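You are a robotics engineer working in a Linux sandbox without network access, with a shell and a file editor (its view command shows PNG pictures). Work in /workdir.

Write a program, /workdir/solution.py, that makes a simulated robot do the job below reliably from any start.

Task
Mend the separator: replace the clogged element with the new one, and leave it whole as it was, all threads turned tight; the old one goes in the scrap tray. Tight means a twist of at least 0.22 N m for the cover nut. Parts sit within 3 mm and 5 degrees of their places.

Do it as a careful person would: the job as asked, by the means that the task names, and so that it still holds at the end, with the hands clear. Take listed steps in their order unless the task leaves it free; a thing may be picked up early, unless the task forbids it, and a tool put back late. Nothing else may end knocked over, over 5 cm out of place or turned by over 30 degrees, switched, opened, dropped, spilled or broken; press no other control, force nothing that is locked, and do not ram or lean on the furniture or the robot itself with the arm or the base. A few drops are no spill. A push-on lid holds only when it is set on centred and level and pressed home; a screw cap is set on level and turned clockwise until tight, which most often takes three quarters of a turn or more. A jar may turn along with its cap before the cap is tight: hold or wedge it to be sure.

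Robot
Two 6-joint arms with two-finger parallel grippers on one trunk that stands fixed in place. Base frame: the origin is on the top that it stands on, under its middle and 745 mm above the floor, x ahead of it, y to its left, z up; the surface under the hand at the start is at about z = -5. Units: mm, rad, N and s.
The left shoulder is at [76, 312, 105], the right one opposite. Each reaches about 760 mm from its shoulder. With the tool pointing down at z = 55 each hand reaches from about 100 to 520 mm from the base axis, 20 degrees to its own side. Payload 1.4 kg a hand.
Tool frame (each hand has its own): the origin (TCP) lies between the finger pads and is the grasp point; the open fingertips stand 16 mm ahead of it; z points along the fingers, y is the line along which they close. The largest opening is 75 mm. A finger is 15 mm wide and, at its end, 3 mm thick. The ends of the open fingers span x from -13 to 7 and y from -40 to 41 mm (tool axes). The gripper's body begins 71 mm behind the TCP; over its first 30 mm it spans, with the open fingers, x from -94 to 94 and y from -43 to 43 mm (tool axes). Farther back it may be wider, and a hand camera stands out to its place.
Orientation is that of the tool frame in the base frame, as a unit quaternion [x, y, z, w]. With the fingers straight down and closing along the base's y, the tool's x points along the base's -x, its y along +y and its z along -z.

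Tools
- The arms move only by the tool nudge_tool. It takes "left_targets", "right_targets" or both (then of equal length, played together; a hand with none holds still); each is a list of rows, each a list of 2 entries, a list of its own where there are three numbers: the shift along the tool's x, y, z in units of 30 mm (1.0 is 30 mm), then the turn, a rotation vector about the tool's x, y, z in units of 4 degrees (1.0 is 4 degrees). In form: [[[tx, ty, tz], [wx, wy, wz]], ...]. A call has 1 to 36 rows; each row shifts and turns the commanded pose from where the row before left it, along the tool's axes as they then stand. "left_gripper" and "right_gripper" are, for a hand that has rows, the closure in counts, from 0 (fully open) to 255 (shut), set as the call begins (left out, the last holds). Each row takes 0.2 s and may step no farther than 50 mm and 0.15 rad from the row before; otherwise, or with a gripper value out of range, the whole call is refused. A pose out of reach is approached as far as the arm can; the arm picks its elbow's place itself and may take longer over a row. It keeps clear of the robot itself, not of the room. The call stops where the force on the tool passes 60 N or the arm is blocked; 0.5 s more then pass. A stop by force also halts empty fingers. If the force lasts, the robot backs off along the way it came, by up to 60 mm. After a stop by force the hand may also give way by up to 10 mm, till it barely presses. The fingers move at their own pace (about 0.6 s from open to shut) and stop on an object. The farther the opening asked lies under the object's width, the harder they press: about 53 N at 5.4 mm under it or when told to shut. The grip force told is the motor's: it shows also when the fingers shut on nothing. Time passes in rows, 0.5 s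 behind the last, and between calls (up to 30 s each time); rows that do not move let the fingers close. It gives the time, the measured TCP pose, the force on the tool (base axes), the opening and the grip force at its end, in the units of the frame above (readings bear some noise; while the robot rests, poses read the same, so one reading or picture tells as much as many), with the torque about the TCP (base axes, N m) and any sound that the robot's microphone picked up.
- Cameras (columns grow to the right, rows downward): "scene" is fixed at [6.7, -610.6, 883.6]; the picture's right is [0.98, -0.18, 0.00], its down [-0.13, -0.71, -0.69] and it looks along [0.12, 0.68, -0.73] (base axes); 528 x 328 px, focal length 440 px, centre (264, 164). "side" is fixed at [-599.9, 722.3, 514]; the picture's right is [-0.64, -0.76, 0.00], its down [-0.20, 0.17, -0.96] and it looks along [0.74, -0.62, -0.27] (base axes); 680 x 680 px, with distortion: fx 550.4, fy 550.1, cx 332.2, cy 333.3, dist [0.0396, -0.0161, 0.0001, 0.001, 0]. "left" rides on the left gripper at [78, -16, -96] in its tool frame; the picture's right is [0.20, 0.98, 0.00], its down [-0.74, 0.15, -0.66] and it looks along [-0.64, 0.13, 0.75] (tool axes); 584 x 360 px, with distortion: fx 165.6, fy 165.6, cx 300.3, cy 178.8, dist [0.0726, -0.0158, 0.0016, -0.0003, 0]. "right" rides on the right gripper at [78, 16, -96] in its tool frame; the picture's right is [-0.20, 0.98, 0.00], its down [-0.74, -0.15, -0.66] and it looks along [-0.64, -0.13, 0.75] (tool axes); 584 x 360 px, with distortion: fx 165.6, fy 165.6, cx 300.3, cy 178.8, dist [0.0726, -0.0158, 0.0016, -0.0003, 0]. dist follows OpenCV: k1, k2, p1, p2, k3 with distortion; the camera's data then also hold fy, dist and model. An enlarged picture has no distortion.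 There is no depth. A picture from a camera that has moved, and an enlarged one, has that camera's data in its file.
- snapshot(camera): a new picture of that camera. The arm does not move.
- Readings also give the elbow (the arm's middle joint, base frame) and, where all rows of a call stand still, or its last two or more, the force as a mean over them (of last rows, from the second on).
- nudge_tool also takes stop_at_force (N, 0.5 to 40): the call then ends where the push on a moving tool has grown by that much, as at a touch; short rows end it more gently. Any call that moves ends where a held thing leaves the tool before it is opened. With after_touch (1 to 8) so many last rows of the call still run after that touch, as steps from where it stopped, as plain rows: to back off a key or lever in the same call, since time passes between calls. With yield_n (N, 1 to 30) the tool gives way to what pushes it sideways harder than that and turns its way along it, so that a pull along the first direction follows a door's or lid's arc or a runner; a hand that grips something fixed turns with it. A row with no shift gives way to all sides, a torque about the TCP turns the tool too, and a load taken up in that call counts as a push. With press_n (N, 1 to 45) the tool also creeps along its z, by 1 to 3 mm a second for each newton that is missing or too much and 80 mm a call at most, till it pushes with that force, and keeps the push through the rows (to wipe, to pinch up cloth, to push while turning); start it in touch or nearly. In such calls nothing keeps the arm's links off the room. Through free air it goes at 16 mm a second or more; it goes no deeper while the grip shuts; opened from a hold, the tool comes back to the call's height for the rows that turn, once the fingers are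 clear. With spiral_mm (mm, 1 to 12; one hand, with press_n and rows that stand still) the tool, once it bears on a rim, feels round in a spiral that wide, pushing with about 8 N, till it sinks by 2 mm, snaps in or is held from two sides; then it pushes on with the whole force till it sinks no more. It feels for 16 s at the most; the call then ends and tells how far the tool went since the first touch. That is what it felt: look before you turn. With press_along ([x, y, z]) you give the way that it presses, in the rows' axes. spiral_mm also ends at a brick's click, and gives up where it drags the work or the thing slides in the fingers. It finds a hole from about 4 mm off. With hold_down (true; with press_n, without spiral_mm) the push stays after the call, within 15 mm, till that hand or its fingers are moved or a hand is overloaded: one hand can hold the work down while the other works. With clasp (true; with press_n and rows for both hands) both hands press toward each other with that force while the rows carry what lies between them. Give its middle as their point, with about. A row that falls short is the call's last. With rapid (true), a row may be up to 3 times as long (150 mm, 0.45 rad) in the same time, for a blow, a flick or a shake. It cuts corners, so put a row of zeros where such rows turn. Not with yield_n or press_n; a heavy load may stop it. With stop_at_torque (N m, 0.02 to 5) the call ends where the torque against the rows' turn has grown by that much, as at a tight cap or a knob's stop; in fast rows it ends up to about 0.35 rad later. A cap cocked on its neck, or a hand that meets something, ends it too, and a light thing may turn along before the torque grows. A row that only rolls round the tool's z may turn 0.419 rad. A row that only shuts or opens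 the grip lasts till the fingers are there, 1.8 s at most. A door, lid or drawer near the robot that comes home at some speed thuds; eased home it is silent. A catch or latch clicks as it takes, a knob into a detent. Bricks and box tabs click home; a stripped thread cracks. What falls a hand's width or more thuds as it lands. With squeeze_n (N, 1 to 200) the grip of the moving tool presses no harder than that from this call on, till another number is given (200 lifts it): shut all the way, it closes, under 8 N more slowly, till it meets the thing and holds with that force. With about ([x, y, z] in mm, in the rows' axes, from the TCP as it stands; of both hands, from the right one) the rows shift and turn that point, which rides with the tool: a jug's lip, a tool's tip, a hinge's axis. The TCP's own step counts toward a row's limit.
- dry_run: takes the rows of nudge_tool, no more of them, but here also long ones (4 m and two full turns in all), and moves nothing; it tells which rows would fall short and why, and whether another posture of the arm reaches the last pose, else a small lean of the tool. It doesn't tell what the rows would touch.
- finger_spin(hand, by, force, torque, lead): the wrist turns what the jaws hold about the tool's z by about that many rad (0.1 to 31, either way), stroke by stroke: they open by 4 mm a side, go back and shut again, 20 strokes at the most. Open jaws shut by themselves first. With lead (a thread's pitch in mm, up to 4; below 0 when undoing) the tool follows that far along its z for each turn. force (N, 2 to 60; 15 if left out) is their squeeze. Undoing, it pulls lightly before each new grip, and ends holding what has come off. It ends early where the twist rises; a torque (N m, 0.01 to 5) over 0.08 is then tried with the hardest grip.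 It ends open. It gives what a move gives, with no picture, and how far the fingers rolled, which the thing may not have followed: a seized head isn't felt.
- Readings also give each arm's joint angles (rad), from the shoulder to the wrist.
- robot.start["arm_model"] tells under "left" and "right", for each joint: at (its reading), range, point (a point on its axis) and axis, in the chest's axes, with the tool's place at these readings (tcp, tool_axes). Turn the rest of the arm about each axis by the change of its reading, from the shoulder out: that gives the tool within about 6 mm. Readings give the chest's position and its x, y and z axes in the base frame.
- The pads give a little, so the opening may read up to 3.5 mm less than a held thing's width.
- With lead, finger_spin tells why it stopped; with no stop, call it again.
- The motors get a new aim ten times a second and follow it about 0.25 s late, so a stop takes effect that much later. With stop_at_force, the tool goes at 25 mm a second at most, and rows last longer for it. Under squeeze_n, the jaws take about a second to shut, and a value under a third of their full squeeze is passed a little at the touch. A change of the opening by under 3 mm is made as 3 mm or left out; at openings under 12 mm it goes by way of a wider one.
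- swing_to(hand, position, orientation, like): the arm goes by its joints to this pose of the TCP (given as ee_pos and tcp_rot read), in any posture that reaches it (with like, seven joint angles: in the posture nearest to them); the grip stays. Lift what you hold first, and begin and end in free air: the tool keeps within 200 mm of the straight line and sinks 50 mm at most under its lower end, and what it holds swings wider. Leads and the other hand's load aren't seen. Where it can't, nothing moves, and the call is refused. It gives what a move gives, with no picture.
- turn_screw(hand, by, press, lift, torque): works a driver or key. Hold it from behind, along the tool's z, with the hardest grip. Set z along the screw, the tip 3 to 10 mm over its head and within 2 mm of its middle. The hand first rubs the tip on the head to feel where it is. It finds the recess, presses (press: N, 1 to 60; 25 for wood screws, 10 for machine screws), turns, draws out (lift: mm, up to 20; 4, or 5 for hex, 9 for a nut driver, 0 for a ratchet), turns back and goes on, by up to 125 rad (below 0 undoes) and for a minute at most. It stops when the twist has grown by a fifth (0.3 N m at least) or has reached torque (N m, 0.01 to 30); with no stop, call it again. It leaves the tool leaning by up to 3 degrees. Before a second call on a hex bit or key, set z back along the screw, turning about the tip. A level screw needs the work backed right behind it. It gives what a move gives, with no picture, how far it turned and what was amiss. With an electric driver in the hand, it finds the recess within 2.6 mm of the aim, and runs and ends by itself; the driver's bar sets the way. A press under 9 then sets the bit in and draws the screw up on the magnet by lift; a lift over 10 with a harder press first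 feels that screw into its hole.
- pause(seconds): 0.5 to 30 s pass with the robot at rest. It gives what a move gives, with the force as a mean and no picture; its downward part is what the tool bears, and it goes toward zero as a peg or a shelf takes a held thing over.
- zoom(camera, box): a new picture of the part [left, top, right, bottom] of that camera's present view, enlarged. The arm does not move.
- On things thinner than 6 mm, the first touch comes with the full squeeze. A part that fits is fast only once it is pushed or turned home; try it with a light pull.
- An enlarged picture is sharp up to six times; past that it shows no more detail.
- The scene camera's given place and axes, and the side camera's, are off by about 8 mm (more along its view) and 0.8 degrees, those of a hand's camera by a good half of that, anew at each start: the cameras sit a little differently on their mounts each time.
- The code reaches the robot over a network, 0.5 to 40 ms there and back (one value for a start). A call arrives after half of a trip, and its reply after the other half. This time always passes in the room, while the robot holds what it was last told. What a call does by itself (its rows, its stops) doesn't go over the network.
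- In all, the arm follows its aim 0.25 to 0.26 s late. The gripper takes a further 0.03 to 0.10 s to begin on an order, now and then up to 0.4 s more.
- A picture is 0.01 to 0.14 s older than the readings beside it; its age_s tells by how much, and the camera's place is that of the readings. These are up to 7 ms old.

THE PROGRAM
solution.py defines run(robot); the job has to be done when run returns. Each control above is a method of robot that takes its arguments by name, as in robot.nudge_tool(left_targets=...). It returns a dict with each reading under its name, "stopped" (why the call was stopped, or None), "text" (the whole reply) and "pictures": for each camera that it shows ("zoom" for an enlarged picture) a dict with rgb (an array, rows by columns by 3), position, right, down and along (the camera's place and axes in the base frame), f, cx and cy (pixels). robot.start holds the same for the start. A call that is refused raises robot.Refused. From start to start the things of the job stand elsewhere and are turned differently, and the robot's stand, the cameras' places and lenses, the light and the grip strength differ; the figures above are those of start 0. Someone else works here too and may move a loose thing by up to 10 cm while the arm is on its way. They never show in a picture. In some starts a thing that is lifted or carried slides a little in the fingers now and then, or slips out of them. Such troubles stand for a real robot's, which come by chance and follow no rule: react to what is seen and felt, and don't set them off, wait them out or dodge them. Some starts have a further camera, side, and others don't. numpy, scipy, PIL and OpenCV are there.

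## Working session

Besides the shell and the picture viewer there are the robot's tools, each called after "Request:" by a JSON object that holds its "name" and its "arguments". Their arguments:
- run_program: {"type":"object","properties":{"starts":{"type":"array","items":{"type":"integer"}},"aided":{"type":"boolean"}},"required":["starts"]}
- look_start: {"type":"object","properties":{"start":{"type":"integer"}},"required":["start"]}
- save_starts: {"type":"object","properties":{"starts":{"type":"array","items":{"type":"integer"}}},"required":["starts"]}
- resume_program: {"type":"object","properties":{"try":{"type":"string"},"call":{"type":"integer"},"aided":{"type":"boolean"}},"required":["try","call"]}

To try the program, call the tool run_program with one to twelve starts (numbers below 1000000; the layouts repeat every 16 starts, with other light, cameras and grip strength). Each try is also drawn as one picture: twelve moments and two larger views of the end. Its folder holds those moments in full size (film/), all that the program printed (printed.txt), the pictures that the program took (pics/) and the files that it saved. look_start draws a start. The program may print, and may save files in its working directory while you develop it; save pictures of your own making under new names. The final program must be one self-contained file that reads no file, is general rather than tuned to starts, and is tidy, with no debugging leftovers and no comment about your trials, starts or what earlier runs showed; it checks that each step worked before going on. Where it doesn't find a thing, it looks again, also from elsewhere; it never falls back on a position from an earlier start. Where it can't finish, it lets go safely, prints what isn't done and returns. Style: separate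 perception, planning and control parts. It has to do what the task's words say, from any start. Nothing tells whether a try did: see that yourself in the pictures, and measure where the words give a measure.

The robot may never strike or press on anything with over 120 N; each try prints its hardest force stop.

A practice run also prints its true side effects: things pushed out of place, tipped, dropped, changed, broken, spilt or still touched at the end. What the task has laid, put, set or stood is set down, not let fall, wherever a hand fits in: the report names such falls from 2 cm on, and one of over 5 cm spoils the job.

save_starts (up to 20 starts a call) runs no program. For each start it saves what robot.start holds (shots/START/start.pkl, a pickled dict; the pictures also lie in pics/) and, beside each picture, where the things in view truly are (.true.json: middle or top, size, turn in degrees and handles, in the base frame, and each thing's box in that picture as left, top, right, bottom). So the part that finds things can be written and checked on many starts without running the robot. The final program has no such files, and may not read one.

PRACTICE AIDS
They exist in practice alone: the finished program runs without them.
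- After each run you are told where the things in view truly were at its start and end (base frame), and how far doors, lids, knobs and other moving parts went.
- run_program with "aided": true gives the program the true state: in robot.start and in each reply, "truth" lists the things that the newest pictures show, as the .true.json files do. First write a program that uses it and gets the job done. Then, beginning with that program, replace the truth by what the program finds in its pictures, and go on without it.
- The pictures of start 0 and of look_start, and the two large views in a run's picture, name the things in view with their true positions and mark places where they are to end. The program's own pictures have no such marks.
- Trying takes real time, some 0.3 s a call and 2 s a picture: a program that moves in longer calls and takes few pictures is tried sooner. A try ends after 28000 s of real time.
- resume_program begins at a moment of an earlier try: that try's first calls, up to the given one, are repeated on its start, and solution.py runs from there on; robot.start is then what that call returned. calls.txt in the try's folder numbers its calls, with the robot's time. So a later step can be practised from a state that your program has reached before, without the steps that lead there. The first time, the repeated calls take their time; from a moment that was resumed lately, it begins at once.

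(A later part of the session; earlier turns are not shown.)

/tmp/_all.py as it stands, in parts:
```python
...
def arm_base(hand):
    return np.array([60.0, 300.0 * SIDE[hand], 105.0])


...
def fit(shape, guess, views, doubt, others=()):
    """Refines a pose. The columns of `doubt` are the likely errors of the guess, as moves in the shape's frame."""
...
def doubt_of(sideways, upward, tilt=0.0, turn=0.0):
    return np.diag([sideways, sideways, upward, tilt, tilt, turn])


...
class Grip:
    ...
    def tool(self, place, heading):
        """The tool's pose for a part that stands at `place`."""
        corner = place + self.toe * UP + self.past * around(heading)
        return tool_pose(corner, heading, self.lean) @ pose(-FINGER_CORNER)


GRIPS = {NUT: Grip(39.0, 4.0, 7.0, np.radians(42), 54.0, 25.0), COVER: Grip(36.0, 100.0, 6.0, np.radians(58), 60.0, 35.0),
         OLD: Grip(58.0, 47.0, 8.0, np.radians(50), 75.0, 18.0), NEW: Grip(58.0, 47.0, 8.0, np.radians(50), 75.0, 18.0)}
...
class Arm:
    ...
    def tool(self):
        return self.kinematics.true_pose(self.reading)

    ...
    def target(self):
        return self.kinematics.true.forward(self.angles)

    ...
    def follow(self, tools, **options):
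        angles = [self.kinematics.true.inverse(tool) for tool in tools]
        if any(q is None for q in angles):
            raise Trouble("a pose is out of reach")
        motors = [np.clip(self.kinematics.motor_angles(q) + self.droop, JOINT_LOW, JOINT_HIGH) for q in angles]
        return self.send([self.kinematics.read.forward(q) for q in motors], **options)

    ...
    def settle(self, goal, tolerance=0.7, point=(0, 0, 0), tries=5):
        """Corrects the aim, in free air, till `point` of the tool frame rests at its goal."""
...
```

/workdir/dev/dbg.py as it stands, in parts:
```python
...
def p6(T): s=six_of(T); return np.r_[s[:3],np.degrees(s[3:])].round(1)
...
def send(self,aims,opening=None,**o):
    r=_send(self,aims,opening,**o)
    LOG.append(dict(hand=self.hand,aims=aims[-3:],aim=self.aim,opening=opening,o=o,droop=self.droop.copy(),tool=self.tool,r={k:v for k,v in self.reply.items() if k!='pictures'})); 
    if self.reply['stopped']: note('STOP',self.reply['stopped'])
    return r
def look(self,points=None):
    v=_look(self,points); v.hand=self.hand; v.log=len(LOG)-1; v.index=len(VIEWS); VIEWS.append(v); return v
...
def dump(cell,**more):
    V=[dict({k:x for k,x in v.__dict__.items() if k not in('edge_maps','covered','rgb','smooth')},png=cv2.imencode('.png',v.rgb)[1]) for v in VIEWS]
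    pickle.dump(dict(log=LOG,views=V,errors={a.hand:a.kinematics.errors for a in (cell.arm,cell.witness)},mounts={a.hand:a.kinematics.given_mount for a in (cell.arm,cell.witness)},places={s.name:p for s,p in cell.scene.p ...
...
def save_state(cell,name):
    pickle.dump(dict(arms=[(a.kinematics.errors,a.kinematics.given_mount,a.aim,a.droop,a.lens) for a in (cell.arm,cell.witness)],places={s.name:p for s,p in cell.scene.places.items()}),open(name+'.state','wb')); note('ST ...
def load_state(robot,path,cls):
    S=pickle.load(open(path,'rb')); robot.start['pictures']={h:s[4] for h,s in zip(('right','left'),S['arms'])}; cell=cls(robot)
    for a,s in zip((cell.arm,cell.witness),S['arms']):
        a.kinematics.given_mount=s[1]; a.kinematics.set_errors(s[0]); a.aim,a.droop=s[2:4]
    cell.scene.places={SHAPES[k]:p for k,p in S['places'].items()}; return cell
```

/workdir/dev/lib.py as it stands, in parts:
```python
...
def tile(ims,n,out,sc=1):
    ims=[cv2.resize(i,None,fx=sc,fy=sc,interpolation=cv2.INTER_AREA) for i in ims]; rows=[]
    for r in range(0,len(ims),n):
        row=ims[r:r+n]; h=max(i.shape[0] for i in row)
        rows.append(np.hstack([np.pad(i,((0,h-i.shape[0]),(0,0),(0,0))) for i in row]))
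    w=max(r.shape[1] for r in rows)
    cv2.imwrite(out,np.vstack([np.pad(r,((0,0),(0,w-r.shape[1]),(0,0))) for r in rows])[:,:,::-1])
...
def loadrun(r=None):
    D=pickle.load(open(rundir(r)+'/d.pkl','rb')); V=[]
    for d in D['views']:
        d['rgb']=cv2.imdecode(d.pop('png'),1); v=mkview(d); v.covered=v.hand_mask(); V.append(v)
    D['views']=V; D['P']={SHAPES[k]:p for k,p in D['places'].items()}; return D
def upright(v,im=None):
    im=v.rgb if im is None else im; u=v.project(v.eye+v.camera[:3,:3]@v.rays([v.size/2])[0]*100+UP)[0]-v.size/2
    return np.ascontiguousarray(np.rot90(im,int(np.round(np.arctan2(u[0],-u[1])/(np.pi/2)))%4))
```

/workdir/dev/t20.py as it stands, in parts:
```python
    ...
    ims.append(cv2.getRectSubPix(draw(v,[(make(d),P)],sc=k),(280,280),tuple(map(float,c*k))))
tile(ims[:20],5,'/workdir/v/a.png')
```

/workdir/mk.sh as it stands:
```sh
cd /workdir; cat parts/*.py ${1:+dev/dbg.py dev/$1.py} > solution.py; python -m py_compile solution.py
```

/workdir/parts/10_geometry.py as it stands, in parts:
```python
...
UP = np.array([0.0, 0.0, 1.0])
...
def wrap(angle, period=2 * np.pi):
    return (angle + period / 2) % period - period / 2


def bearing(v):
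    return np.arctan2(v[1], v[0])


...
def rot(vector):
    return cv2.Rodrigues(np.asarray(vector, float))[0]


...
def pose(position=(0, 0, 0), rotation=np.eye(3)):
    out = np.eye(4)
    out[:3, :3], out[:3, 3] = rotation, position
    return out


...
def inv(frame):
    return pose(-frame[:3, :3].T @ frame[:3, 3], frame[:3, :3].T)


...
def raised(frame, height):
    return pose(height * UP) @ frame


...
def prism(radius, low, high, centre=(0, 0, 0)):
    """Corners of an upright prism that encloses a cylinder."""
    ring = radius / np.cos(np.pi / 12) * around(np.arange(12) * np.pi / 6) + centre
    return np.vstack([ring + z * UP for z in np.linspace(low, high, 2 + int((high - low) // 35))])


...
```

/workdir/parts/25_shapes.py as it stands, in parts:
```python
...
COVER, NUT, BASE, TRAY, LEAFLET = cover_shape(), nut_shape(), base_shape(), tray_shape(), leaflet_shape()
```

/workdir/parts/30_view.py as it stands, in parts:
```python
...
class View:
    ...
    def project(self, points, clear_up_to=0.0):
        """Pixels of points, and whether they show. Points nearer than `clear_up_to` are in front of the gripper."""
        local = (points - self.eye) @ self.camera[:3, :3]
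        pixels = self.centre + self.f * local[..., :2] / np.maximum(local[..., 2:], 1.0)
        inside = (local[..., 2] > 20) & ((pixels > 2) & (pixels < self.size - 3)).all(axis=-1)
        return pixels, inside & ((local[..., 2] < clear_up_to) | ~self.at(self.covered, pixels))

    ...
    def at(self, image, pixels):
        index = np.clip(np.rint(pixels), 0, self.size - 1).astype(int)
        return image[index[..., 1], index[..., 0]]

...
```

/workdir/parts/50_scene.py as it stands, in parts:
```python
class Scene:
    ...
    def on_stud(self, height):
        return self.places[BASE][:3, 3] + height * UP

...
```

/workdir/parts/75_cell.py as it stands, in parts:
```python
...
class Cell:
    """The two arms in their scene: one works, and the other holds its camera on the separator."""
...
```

Request:
{"name": "run_program", "arguments": {"starts": [9], "aided": true}}

```text
start 9: the program ran to its end; ended at 182 s after 79 calls; force stops 0; side effects: none; picture: runs/010_start9/film.png
truly, at the start (base frame, mm): new element middle [57.0, -117.0, 37.0], turned 80.0 degrees; filter cover middle [180.0, 40.0, 95.0], turned -81.0 degrees; cover nut middle [180.0, 40.0, 164.0], turned -85.0 degrees; clogged element middle [180.0, 40.0, 80.0], turned -81.0 degrees; scrap top [248.0, -192.0, 0.0], turned -81.0 degrees; scrap tray middle [248.0, -192.0, 13.0], turned -81.0 degrees; leaflet middle [446.0, 131.0, 128.0], turned -68.0 degrees
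truly, at the end (base frame, mm): new element middle [57.0, -117.0, 37.0], turned 80.0 degrees; filter cover middle [180.0, 40.0, 95.0], turned -81.0 degrees; cover nut middle [180.0, 40.0, 164.0], turned -85.0 degrees; clogged element middle [180.0, 40.0, 80.0], turned -81.0 degrees; scrap top [248.0, -192.0, 0.0], turned -81.0 degrees; leaflet middle [446.0, 131.0, 128.0], turned -68.0 degrees; scrap tray middle [248.0, -192.0, 13.0], turned -81.0 degrees
truly, parts that move: click torque wrench handle turns from 0 (shut) to 8 (open) degrees: -0 at the start, -0 to -0 on the way, -0 at the end; torque wrench head turns from -1 (shut) to 4 (open) degrees: 0 at the start, 0 to 0 on the way, 0 at the end
[  0.     0.1   -0.23  -0.75   1.25   3.98   0.29   2.28 -12.16   0.05  -0.46  -0.31   0.02  -1.01] [  0.    0.  157.1   0.   -0.  -34.1]
[-2.74  1.42 -2.29 -1.15 -2.48 -5.23  0.    0.    0.    0.    0.    0.    0.    0.  ]
wit [-0.2 -0.8 -0.4 -0.   0.  -0. ]
miss [ 0.7  0.9 -3.1 -0.1 -0.5 -0.4]
    [2.7 0.1 2.8 0.  0.6 0.1]
    [-0.8  0.3  1.  -0.1  0.   0. ]
    [-1.  -0.3  0.2 -0.1 -0.3 -0. ]
hand [-0.5 -1.5  0.4  0.   0.  -0.8]
miss [-3.5 -0.7 -2.3  0.2 -0.5  0.1]
    [ 0.  -1.2  0.5  0.2 -0.1  0. ]
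    [ 0.2  0.3  0.1  0.1 -0.1 -0.1]
    [ 0.7  1.   0.2 -0.5  0.1 -0.1]
hand [-1.  -1.1  0.4 -0.  -0.  -0.7]
miss [ 1.1  1.5 -3.  -0.3  0.2  0. ]
    [ 0.6 -0.2  0.6 -0.1  0.1 -0.1]
    [ 0.3  0.9  0.4 -0.1  0.  -0.1]
    [ 0.8 -0.4  1.4  0.1  0.2  0.1]
hand [-0.8 -0.9  0.3  0.  -0.  -0.6]
```

```bash
cd /workdir
cat > dev/e5.py <<'E'
def run(robot):
    c=load_state(robot,'/workdir/runs/010_start9/at.state',Cell); a=c.arm; w=c.witness; S=c.scene
    try:
        N=S.places[NUT]; g=GRIPS[NUT]; h0=bearing(N[:3,3]-arm_base('right')); h=bearing(a.target[:3,2]); B=S.places[BASE]
        def arc(h1,dz=0,**o):
            nonlocal h
            n=int(abs(h1-h)/0.1)+1
            a.follow([g.tool(S.on_stud(z+dz*t),h+(h1-h)*t) for t in np.arange(1,n+1)/n],**o); h=h1
        def rep(tag):
            nonlocal N
            s=fit(NUT,N,[w.look(prism(30,-10,35,N[:3,3]))],doubt_of(.7,1,0,.4)); N=s.place; r=a.reply
            print(tag,'nut',p6(inv(B)@N)[[0,1,2,5]],round(s.score,2),'lag',(a.tool-a.target)[:3,3].round(1),np.degrees(bearing(a.tool[:3,2])-h).round(1),r['right_gripper_width'],r['right_grasp_force'],r['right_ft_torque'][2],r['right_wrist_force'],r.get('sound',''))
        z=N[2,3]-B[2,3]
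        for i in range(8):
            a.send([a.aim]*6,opening=0,squeeze_n=25); rep('grip')
            d=h0+np.pi/3-h
            arc(h0+np.pi/3,.3); N=N@pose(rotation=rot(d*UP)); rep(f'turn{np.degrees(d):.0f}')
            a.send([a.aim]*2,opening=54); z=N[2,3]-B[2,3]
            arc(h0-np.pi/3); a.settle(g.tool(S.on_stud(z),h),tolerance=1.2)
        print(a.reply['text'])
        S.places[NUT]=N; save_state(c,'at')
    finally: dump(c)
E
sh mk.sh e5
```

```text
(no output)
```

Request:
{"name": "resume_program", "arguments": {"try": "010_start9", "call": 79}}

```text
start 9: the program ran to its end; ended at 295 s after 56 calls; force stops 0; side effects: none; picture: runs/011_start9/film.png
truly, at the start (base frame, mm): new element middle [57.0, -117.0, 37.0], turned 80.0 degrees; filter cover middle [180.0, 40.0, 95.0], turned -81.0 degrees; cover nut middle [180.0, 40.0, 164.0], turned -85.0 degrees; clogged element middle [180.0, 40.0, 80.0], turned -81.0 degrees; scrap top [248.0, -192.0, 0.0], turned -81.0 degrees; scrap tray middle [248.0, -192.0, 13.0], turned -81.0 degrees; leaflet middle [446.0, 131.0, 128.0], turned -68.0 degrees
truly, at the end (base frame, mm): new element middle [57.0, -117.0, 37.0], turned 80.0 degrees; filter cover middle [180.0, 40.0, 95.0], turned -81.0 degrees; cover nut middle [180.0, 40.0, 168.0], turned 100.0 degrees; clogged element middle [180.0, 40.0, 80.0], turned -81.0 degrees; scrap top [248.0, -192.0, 0.0], turned -81.0 degrees; leaflet middle [446.0, 131.0, 128.0], turned -68.0 degrees; scrap tray middle [248.0, -192.0, 13.0], turned -81.0 degrees
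truly, parts that move: click torque wrench handle turns from 0 (shut) to 8 (open) degrees: -0 at the start, -0 to -0 on the way, -0 at the end; torque wrench head turns from -1 (shut) to 4 (open) degrees: 0 at the start, 0 to 0 on the way, 0 at the end
grip nut [ -0.2  -0.3 157.2 -34.1] 0.28 lag [ 0.4  0.1 -1.4] -0.1 38.3 22.0 -0.01 [-1.8, -0.5, 0.0] 
turn65 nut [ -0.9  -1.  156.9  31.1] 0.58 lag [ 0.9 -0.2 -1.7] -0.4 38.3 22.0 -0.12 [-5.4, -1.5, 0.5] 
grip nut [ -1.   -0.8 157.   30.7] 0.29 lag [-0.5  0.6 -0.4] -0.5 38.2 22.7 -0.03 [-0.3, -0.4, 0.5] 
turn120 nut [ -1.2  -1.2 157.2 150.9] 0.58 lag [ 0.3 -0.6 -0.2] -0.3 38.2 22.3 -0.1 [-4.3, -4.5, 0.0] 
grip nut [ -1.2  -1.  157.3 151. ] 0.28 lag [-0.5  0.4 -0.3] -0.1 38.3 22.5 0.01 [-0.3, 0.6, -0.1] 
turn120 nut [ -1.4  -1.2 157.7 -89. ] 0.59 lag [ 0.5 -0.9 -0.7] -0.4 38.3 23.1 -0.1 [-2.7, -2.6, -2.3] 
grip nut [ -1.2  -0.9 157.9 -89.7] 0.3 lag [-0.2 -0.1 -1.1] -0.3 38.3 19.7 0.02 [0.6, -1.7, -0.7] 
turn120 nut [ -1.3  -1.3 158.2  30.3] 0.59 lag [ 1.1 -0.8 -1.2] -0.4 38.3 20.6 -0.12 [-4.9, -4.6, -3.5] 
grip nut [ -1.4  -1.1 158.2  30.3] 0.33 lag [ 1.1  0.5 -0.6] -0.3 38.1 22.5 -0.01 [0.1, -0.6, -0.6] 
turn120 nut [ -1.3  -1.3 158.7 150.6] 0.61 lag [ 0.5 -0.2 -0.8] 0.3 38.1 22.6 -0.12 [-5.4, -5.5, -4.6] 
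grip nut [ -1.1  -0.9 158.9 150.4] 0.3 lag [ 0.3  0.5 -0.2] -0.1 38.1 22.7 -0.02 [0.4, 1.9, 0.6] 
turn120 nut [ -1.3  -1.3 159.2 -89.3] 0.59 lag [ 0.6 -0.2  0.1] -0.1 38.2 23.4 -0.08 [2.3, 3.7, 2.4] 
grip nut [ -1.2  -1.  159.3 -89.6] 0.32 lag [ 0.5  0.8 -0.9] 0.1 38.0 22.1 -0.01 [0.4, 1.4, 0.8] 
turn120 nut [ -1.5  -1.4 159.6  30.7] 0.6 lag [ 0.4 -0.  -0.7] 0.0 38.0 21.1 -0.1 [-1.0, 0.4, 0.0] 
grip nut [ -1.4  -1.2 159.7  30.3] 0.32 lag [-0.   0.7  0.1] -0.4 38.1 22.8 0.07 [0.3, -0.9, -0.6] 
turn120 nut [ -1.6  -1.4 160.1 150.6] 0.61 lag [ 0.7 -0.4 -0.1] -0.2 38.1 23.1 -0.09 [-3.5, -3.4, -2.0] 
clock: 294.8
left_ee_pos: [46.8, 138.4, 286.5]
left_tcp_rot: [0.473, 0.746, -0.358, 0.304]
left_wrist_force: [-1.2, 0.7, -0.4]
left_ft_torque: [-0.02, -0.02, -0.02]
left_gripper_width: 75.0
left_grasp_force: 0.1
left_joint angles: [1.906, -0.873, 0.0, 1.864, 1.227, 1.96, 0.581]
left_elbow: [120.0, 471.9, 274.9]
right_ee_pos: [183.4, 36.1, 176.8]
right_tcp_rot: [-0.117, 0.932, 0.028, 0.343]
right_wrist_force: [1.5, -0.4, -1.1]
right_ft_torque: [0.07, 0.02, 0.06]
right_gripper_width: 54.1
right_grasp_force: 0.0
right_joint angles: [1.415, 0.136, 0.0, 1.531, 1.183, 2.218, 1.068]
right_elbow: [69.0, -245.0, 367.0]
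right joints allow a turn about the tool's z of: [0.873, -0.524]
chest position: [0.1, -0.0, 104.8]
chest axes: [[1.0, 0.0, 0.0], [0.0, 1.0, 0.0], [0.0, 0.0, 1.0]]
```

```bash
cd /workdir && tail -1 runs/011_start9/calls.txt; cat > dev/e5.py <<'E'
def run(robot):
    c=load_state(robot,'/workdir/runs/011_start9/at.state',Cell); a=c.arm; w=c.witness; S=c.scene
    try:
        N=S.places[NUT]; g=GRIPS[NUT]; h0=bearing(N[:3,3]-arm_base('right')); h=bearing(a.target[:3,2]); B=S.places[BASE]
        def arc(h1,dz=0,**o):
            nonlocal h
            n=int(abs(h1-h)/0.13)+1
            a.follow([g.tool(S.on_stud(z+dz*t),h+(h1-h)*t) for t in np.arange(1,n+1)/n],**o); h=h1
        def rep(tag):
            nonlocal N
            s=fit(NUT,N,[w.look(prism(30,-10,35,N[:3,3]))],doubt_of(1,2,0.02,.1)); N=s.place; r=a.reply
            print(tag,p6(inv(B)@N)[[0,1,2,5]],round(s.score,2),(a.tool-a.target)[2,3].round(1),r['right_gripper_width'],r['right_ft_torque'][2],r['right_wrist_force'][2],r.get('sound',''))
        z=N[2,3]-B[2,3]
        for i in range(36):
            a.send([a.aim]*6,opening=0,squeeze_n=25)
            arc(h0+np.pi/3,4); N=pose(N[:3,3],rot(bearing(N[:3,0])*UP)); rep(i)
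            if N[2,3]-B[2,3]-z>2: break
            a.send([a.aim]*2,opening=54); z=N[2,3]-B[2,3]
            arc(h0-np.pi/3)
        arc(h,25); N=raised(N,21); rep('up'); w.look(prism(30,140,215,S.on_stud(0)))
        z+=25; arc(h0); a.look(prism(30,140,215,S.on_stud(0)))
        S.places[NUT]=N; save_state(c,'at')
    finally: dump(c)
E
sh mk.sh e5
```

```text
135 294.8 s nudge_tool
```

Request:
{"name": "resume_program", "arguments": {"try": "011_start9", "call": 135}}

```text
start 9: the program ran to its end; ended at 387 s after 43 calls; force stops 0; side effects: ff knob is still touched; picture: runs/012_start9/film.png
truly, at the start (base frame, mm): new element middle [57.0, -117.0, 37.0], turned 80.0 degrees; filter cover middle [180.0, 40.0, 95.0], turned -81.0 degrees; cover nut middle [180.0, 40.0, 164.0], turned -85.0 degrees; clogged element middle [180.0, 40.0, 80.0], turned -81.0 degrees; scrap top [248.0, -192.0, 0.0], turned -81.0 degrees; scrap tray middle [248.0, -192.0, 13.0], turned -81.0 degrees; leaflet middle [446.0, 131.0, 128.0], turned -68.0 degrees
truly, at the end (base frame, mm): new element middle [57.0, -117.0, 37.0], turned 80.0 degrees; filter cover middle [180.0, 40.0, 95.0], turned -81.0 degrees; cover nut middle [180.0, 40.0, 194.0], turned -83.0 degrees; clogged element middle [180.0, 40.0, 80.0], turned -81.0 degrees; scrap top [248.0, -192.0, 0.0], turned -81.0 degrees; leaflet middle [446.0, 131.0, 128.0], turned -68.0 degrees; scrap tray middle [248.0, -192.0, 13.0], turned -81.0 degrees
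0 [ -1.8  -1.4 160.3 150.8] 0.58 -4.0 38.3 -0.07 -7.4 
1 [ -1.8  -1.4 160.8 150.3] 0.58 -3.1 38.2 -0.09 -3.5 
2 [ -1.9  -1.5 161.3 147.8] 0.6 -3.7 38.1 -0.1 -4.1 
3 [ -1.8  -1.5 161.8 148.6] 0.6 -3.2 38.1 -0.12 -7.1 
4 [ -1.9  -1.5 162.3 148.1] 0.61 -3.4 38.2 -0.12 -5.1 
5 [ -1.9  -1.5 162.8 147.7] 0.59 -4.2 38.1 -0.08 -6.4 
6 [ -2.   -1.4 163.3 147.8] 0.59 -3.9 38.1 -0.19 -7.7 
7 [ -2.4  -0.9 165.6 147.6] 0.59 -2.0 38.2 -0.05 -3.1 
up [ -2.2  -0.3 187.3 147.5] 0.57 -1.8 38.2 -0.13 1.4
```

```bash
cd /workdir/dev; cat > t12.py <<'E'
from lib import *
D=loadrun(); V=D['views']; P=D['P']
ims=[]
for v in V[-4:]:
    im=cv2.resize(v.rgb,None,fx=1.4,fy=1.4,interpolation=cv2.INTER_CUBIC)
    for z in range(150,176,5): p=np.int32(v.project(P[BASE][:3,3]+z*UP)[0]*1.4); cv2.circle(im,tuple(p),2,(0,255,255),-1); cv2.putText(im,str(z),tuple(p+[40,0]),0,.4,(0,255,255))
    ims.append(upright(v,im))
tile(ims,2,'/workdir/v/a.png',.8)
E
python t12.py; tail -1 ../runs/012_start9/calls.txt
```

```text
178 386.5 s zoom
```

View /workdir/v/a.png

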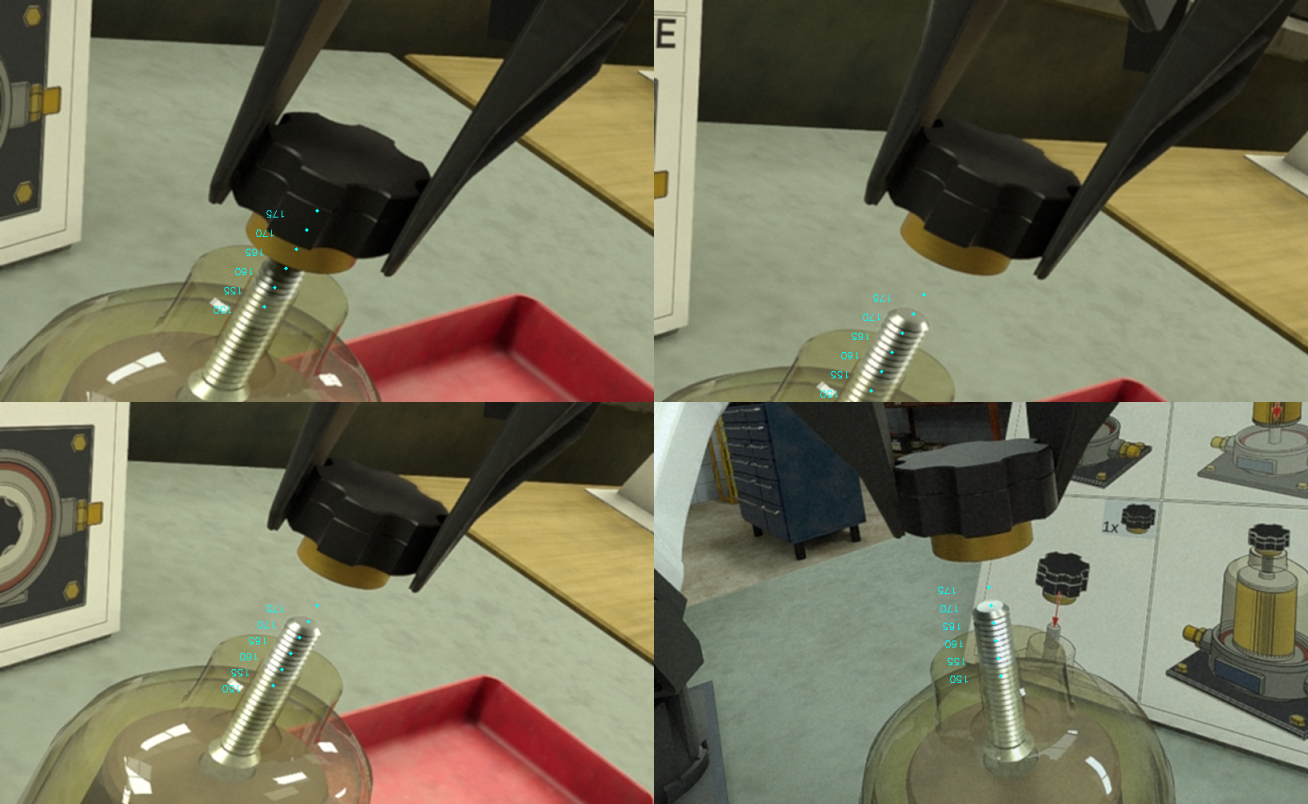

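```bash
cd /workdir
cat > dev/e5.py <<'E'
def run(robot):
    c=load_state(robot,'/workdir/runs/012_start9/at.state',Cell); a=c.arm; w=c.witness; S=c.scene
    try:
        N=S.places[NUT]; g=GRIPS[NUT]; h0=bearing(N[:3,3]-arm_base('right')); h=bearing(a.target[:3,2]); B=S.places[BASE]
        def arc(h1,dz=0,**o):
            nonlocal h
            n=int(max(abs(h1-h)/0.1,abs(dz)/3))+1
            a.follow([g.tool(S.on_stud(z+dz*t),h+(h1-h)*t) for t in np.arange(1,n+1)/n],**o); h=h1
        def rep(tag):
            nonlocal N
            N=pose(N[:3,3],rot(bearing(a.tool[:3,2])*UP))
            s=fit(NUT,N,[w.look(prism(30,-10,35,N[:3,3]))],doubt_of(1,2,0.02,.15)); N=s.place; r=a.reply
            print(tag,p6(inv(B)@N)[[0,1,2]],np.degrees([wrap(bearing(N[:3,0])-h,np.pi/3),wrap(bearing(a.tool[:3,2])-h)]).round(1),round(s.score,2),(a.tool-a.target)[2,3].round(1),r['right_gripper_width'],r['right_ft_torque'][2],r['right_wrist_force'][2],r.get('sound',''),r['stopped'] or '')
        z=187; arc(h0+np.pi/3)
        for z1 in (172,166,161): arc(h,z1-z); N=raised(N,z1-z); z=z1; rep(z)
        for i in range(22):
            a.send([a.aim]*6,opening=0,squeeze_n=25)
            if z>156.2: arc(h0-np.pi/3,-1); rep(i)
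            else:
                for k in range(1,7):
                    arc(h0+np.pi/3-k*np.pi/9); rep(f'{i}.{k}')
                    if a.reply['right_ft_torque'][2]>.45: S.places[NUT]=N; save_state(c,'at'); return
            a.send([a.aim]*2,opening=54); z=N[2,3]-B[2,3]
            arc(h0+np.pi/3)
    finally: dump(c)
E
sh mk.sh e5
```

```text
(no output)
```

Request:
{"name": "resume_program", "arguments": {"try": "012_start9", "call": 178}}

```text
start 9: the program ran to its end; ended at 642 s after 110 calls; force stops 0; side effects: ff knob is still touched; picture: runs/013_start9/film.png
truly, at the start (base frame, mm): new element middle [57.0, -117.0, 37.0], turned 80.0 degrees; filter cover middle [180.0, 40.0, 95.0], turned -81.0 degrees; cover nut middle [180.0, 40.0, 164.0], turned -85.0 degrees; clogged element middle [180.0, 40.0, 80.0], turned -81.0 degrees; scrap top [248.0, -192.0, 0.0], turned -81.0 degrees; scrap tray middle [248.0, -192.0, 13.0], turned -81.0 degrees; leaflet middle [446.0, 131.0, 128.0], turned -68.0 degrees
truly, at the end (base frame, mm): new element middle [57.0, -117.0, 37.0], turned 80.0 degrees; filter cover middle [180.0, 40.0, 95.0], turned -81.0 degrees; cover nut middle [180.0, 40.0, 163.0], turned -32.0 degrees; clogged element middle [180.0, 40.0, 80.0], turned -81.0 degrees; scrap top [248.0, -192.0, 0.0], turned -81.0 degrees; leaflet middle [446.0, 131.0, 128.0], turned -68.0 degrees; scrap tray middle [248.0, -192.0, 13.0], turned -81.0 degrees
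172 [ -1.7   1.  169.3] [-2.9  1.5] 0.58 -3.0 38.2 -0.04 0.4  
166 [ -1.1  -0.4 166.7] [-3.1  1. ] 0.57 0.2 38.2 0.0 2.8  
161 [ -1.6  -1.2 163.7] [-3.3  0.3] 0.59 1.8 38.2 -0.05 5.6  
0 [ -1.5  -1.  163.3] [-3.9  0.5] 0.29 2.7 38.2 0.01 -3.7  
1 [ -1.1  -0.9 163. ] [-3.4  0.2] 0.32 1.4 38.1 0.09 0.4  
2 [ -0.7  -0.6 162.6] [-3.2  0.4] 0.34 1.1 38.0 0.07 0.1  
3 [ -0.4  -0.3 162.3] [-3.8  0.3] 0.35 1.1 38.1 0.13 0.3  
4 [ -0.3  -0.4 161.8] [-3.4  0.1] 0.35 2.6 38.0 0.12 0.6  
5 [ -0.3  -0.4 161.3] [-5.   0.2] 0.32 0.6 37.9 0.14 0.5  
6 [ -0.5  -0.5 160.8] [-5.9  0.8] 0.33 1.3 37.9 0.08 0.1  
7 [ -0.2  -0.2 160.4] [-7.1  0.3] 0.37 2.4 37.8 0.05 1.6  
8 [ -0.1  -0.2 159.8] [-7.3  0.5] 0.34 2.6 37.9 0.14 -0.1  
9 [ -0.3  -0.4 159.3] [-6.6  0.4] 0.36 2.1 38.0 0.17 -0.9  
10 [ -0.3  -0.4 158.9] [-7.5  0.6] 0.33 2.9 37.9 0.1 -0.6  
11 [ -0.3  -0.4 158.4] [-7.9  0.9] 0.37 2.4 37.9 0.1 -0.2  
12 [ -0.3  -0.4 157.9] [-7.7  0.4] 0.34 1.8 38.0 0.1 -0.3  
13 [ -0.4  -0.4 157.4] [-7.7  0.5] 0.36 2.7 37.8 0.11 0.1  
14 [ -0.5  -0.5 156.7] [-6.7  0.6] 0.36 2.6 38.0 0.05 0.1  
15 [ -0.4  -0.4 156.2] [-6.4  1. ] 0.34 3.2 38.0 0.01 2.8  
16 [ -0.5  -0.5 155.7] [-6.8  0.9] 0.33 4.0 37.9 0.06 4.0  
17.1 [ -1.   -0.9 155.4] [-8.1  0.8] 0.44 2.8 38.0 0.1 1.1  
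17.2 [ -1.3  -0.6 155.3] [-7.3  1.2] 0.42 2.9 37.9 0.12 3.3  
17.3 [ -0.7  -0.6 155.5] [-8.4  0.5] 0.39 2.6 37.8 0.19 0.0  
17.4 [ -0.3  -0.3 155.7] [-6.3  0.7] 0.35 2.6 37.8 0.13 0.3  
17.5 [ -0.3  -0.2 155.6] [-7.2  0.7] 0.29 2.5 37.9 0.12 -0.5  
17.6 [ -0.4  -0.5 155.4] [-7.4  1.4] 0.35 2.7 37.8 0.23 -0.5  
18.1 [ -0.9  -0.8 155. ] [7.2 2.3] 0.44 3.5 37.7 0.52 2.7
```

```bash
cd /workdir && tail -1 runs/013_start9/calls.txt; python - <<'E'
s=open('dev/e5.py').read().replace('012_','013_')
s=s[:s.index("        z=187")]+'''        z=155.3
        for f in (12,25,25,40,200,200):
            a.send([a.aim]*2,opening=54); arc(h0+np.pi/3); a.send([a.aim]*6,opening=0,squeeze_n=f); print(a.reply['right_grasp_force']); 
            for k in (0,4,8,14,22,40,60):
                arc(h0+np.pi/3-np.radians(k)); rep(f'{f}.{k}')
                if 'crack' in a.reply['text']: print(a.reply['text'][-300:],list(a.reply))
    finally: dump(c)
'''
s=s.replace("rot(bearing(a.tool[:3,2])*UP)","rot(bearing(N[:3,0])*UP)").replace("wrap(bearing(N[:3,0])-h,np.pi/3)","bearing(N[:3,0])").replace("p6(inv(B)@N)[[0,1,2]]","p6(inv(B)@N)[2]").replace("round(s.score,2),(a.tool-a.target)[2,3].round(1),","")
open('dev/e5.py','w').write(s)
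E
sh mk.sh e5
```

```text
288 641.5 s zoom
```

Request:
{"name": "resume_program", "arguments": {"try": "013_start9", "call": 288}}

```text
start 9: the program ran to its end; ended at 729 s after 102 calls; force stops 0; side effects: ff knob is still touched; picture: runs/014_start9/film.png
truly, at the start (base frame, mm): new element middle [57.0, -117.0, 37.0], turned 80.0 degrees; filter cover middle [180.0, 40.0, 95.0], turned -81.0 degrees; cover nut middle [180.0, 40.0, 164.0], turned -85.0 degrees; clogged element middle [180.0, 40.0, 80.0], turned -81.0 degrees; scrap top [248.0, -192.0, 0.0], turned -81.0 degrees; scrap tray middle [248.0, -192.0, 13.0], turned -81.0 degrees; leaflet middle [446.0, 131.0, 128.0], turned -68.0 degrees
truly, at the end (base frame, mm): new element middle [57.0, -117.0, 37.0], turned 80.0 degrees; filter cover middle [180.0, 40.0, 95.0], turned -81.0 degrees; cover nut middle [180.0, 40.0, 163.0], turned -56.0 degrees; clogged element middle [180.0, 40.0, 80.0], turned -81.0 degrees; scrap top [248.0, -192.0, 0.0], turned -81.0 degrees; leaflet middle [446.0, 131.0, 128.0], turned -68.0 degrees; scrap tray middle [248.0, -192.0, 13.0], turned -81.0 degrees
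14.5
12.0 154.8 [117.4   1.2] 37.8 0.06 0.7  
12.4 154.8 [117.2   2.5] 38.0 0.46 0.2  
12.8 155.0 [117.3   2.8] 38.3 0.32 0.3  
12.14 154.9 [117.    3.4] 38.2 0.35 -0.9  
12.22 154.8 [117.    3.2] 37.8 0.32 0.6  
12.40 155.0 [117.5   4.1] 36.5 0.36 2.7  
12.60 155.5 [117.2   4.6] 35.1 0.36 0.9  
21.3
25.0 155.0 [117.1   1.2] 37.6 0.08 1.3  
25.4 154.8 [115.4   2.6] 37.7 0.82 4.3  
25.8 154.8 [113.1   3.2] 37.8 0.66 1.6  
25.14 154.9 [113.1   3.8] 38.0 0.64 -0.2  
25.22 154.9 [112.7   3.6] 37.9 0.5 0.0  
25.40 154.9 [109.9   4.3] 37.7 0.79 -0.4  
25.60 155.5 [109.3   4.9] 35.9 0.49 0.4  
21.6
25.0 155.0 [110.4   2. ] 38.5 -0.04 -1.3  
25.4 154.9 [110.2   3.3] 38.3 0.18 3.6  
25.8 154.9 [110.1   3.6] 37.8 0.34 2.5  
25.14 154.9 [110.3   4.6] 37.8 0.52 0.2  
25.22 155.0 [109.9   5.1] 38.1 0.47 -0.6  
25.40 155.0 [109.9   6.3] 36.2 0.32 -1.1  
25.60 155.7 [109.3   7.1] 31.7 0.41 -0.4  
34.8
40.0 155.1 [109.8   2.3] 38.4 0.02 -0.7  
40.4 155.0 [109.6   3.8] 38.2 0.43 2.6  
40.8 154.9 [109.7   3.7] 37.9 0.61 3.7  
40.14 154.9 [109.7   4.9] 37.8 0.99 4.3  
40.22 155.0 [109.3   4.9] 38.1 0.79 2.0  
40.40 155.0 [107.9   6.9] 36.8 0.55 1.0  
40.60 155.5 [108.6   7.6] 32.8 0.47 0.6  
57.7
200.0 155.1 [108.    2.4] 38.6 0.2 -0.1  
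200.4 154.9 [105.8   3.9] 38.6 0.75 5.1  
200.8 154.9 [104.2   4. ] 38.6 0.75 0.7  
200.14 154.9 [104.    5.1] 37.9 0.68 2.6  
200.22 154.9 [103.    5.8] 37.7 1.83 5.5  
200.40 154.9 [95.2  7.9] 38.0 1.27 1.2  
200.60 155.2 [94.8  8.8] 35.9 0.98 0.5  
57.9
200.0 154.9 [95.5  2.8] 38.0 0.3 1.0  
200.4 154.7 [95.3  3.8] 38.2 0.82 -0.3  
200.8 154.7 [94.6  4.9] 38.3 1.26 5.2  
200.14 154.7 [94.4  5.3] 38.4 0.93 2.6  
200.22 154.8 [94.   5.5] 37.5 0.93 0.9  
200.40 155.0 [93.8  7.7] 36.1 0.81 0.2  
200.60 155.4 [95.1  8.3] 31.9 0.67 -0.7
```

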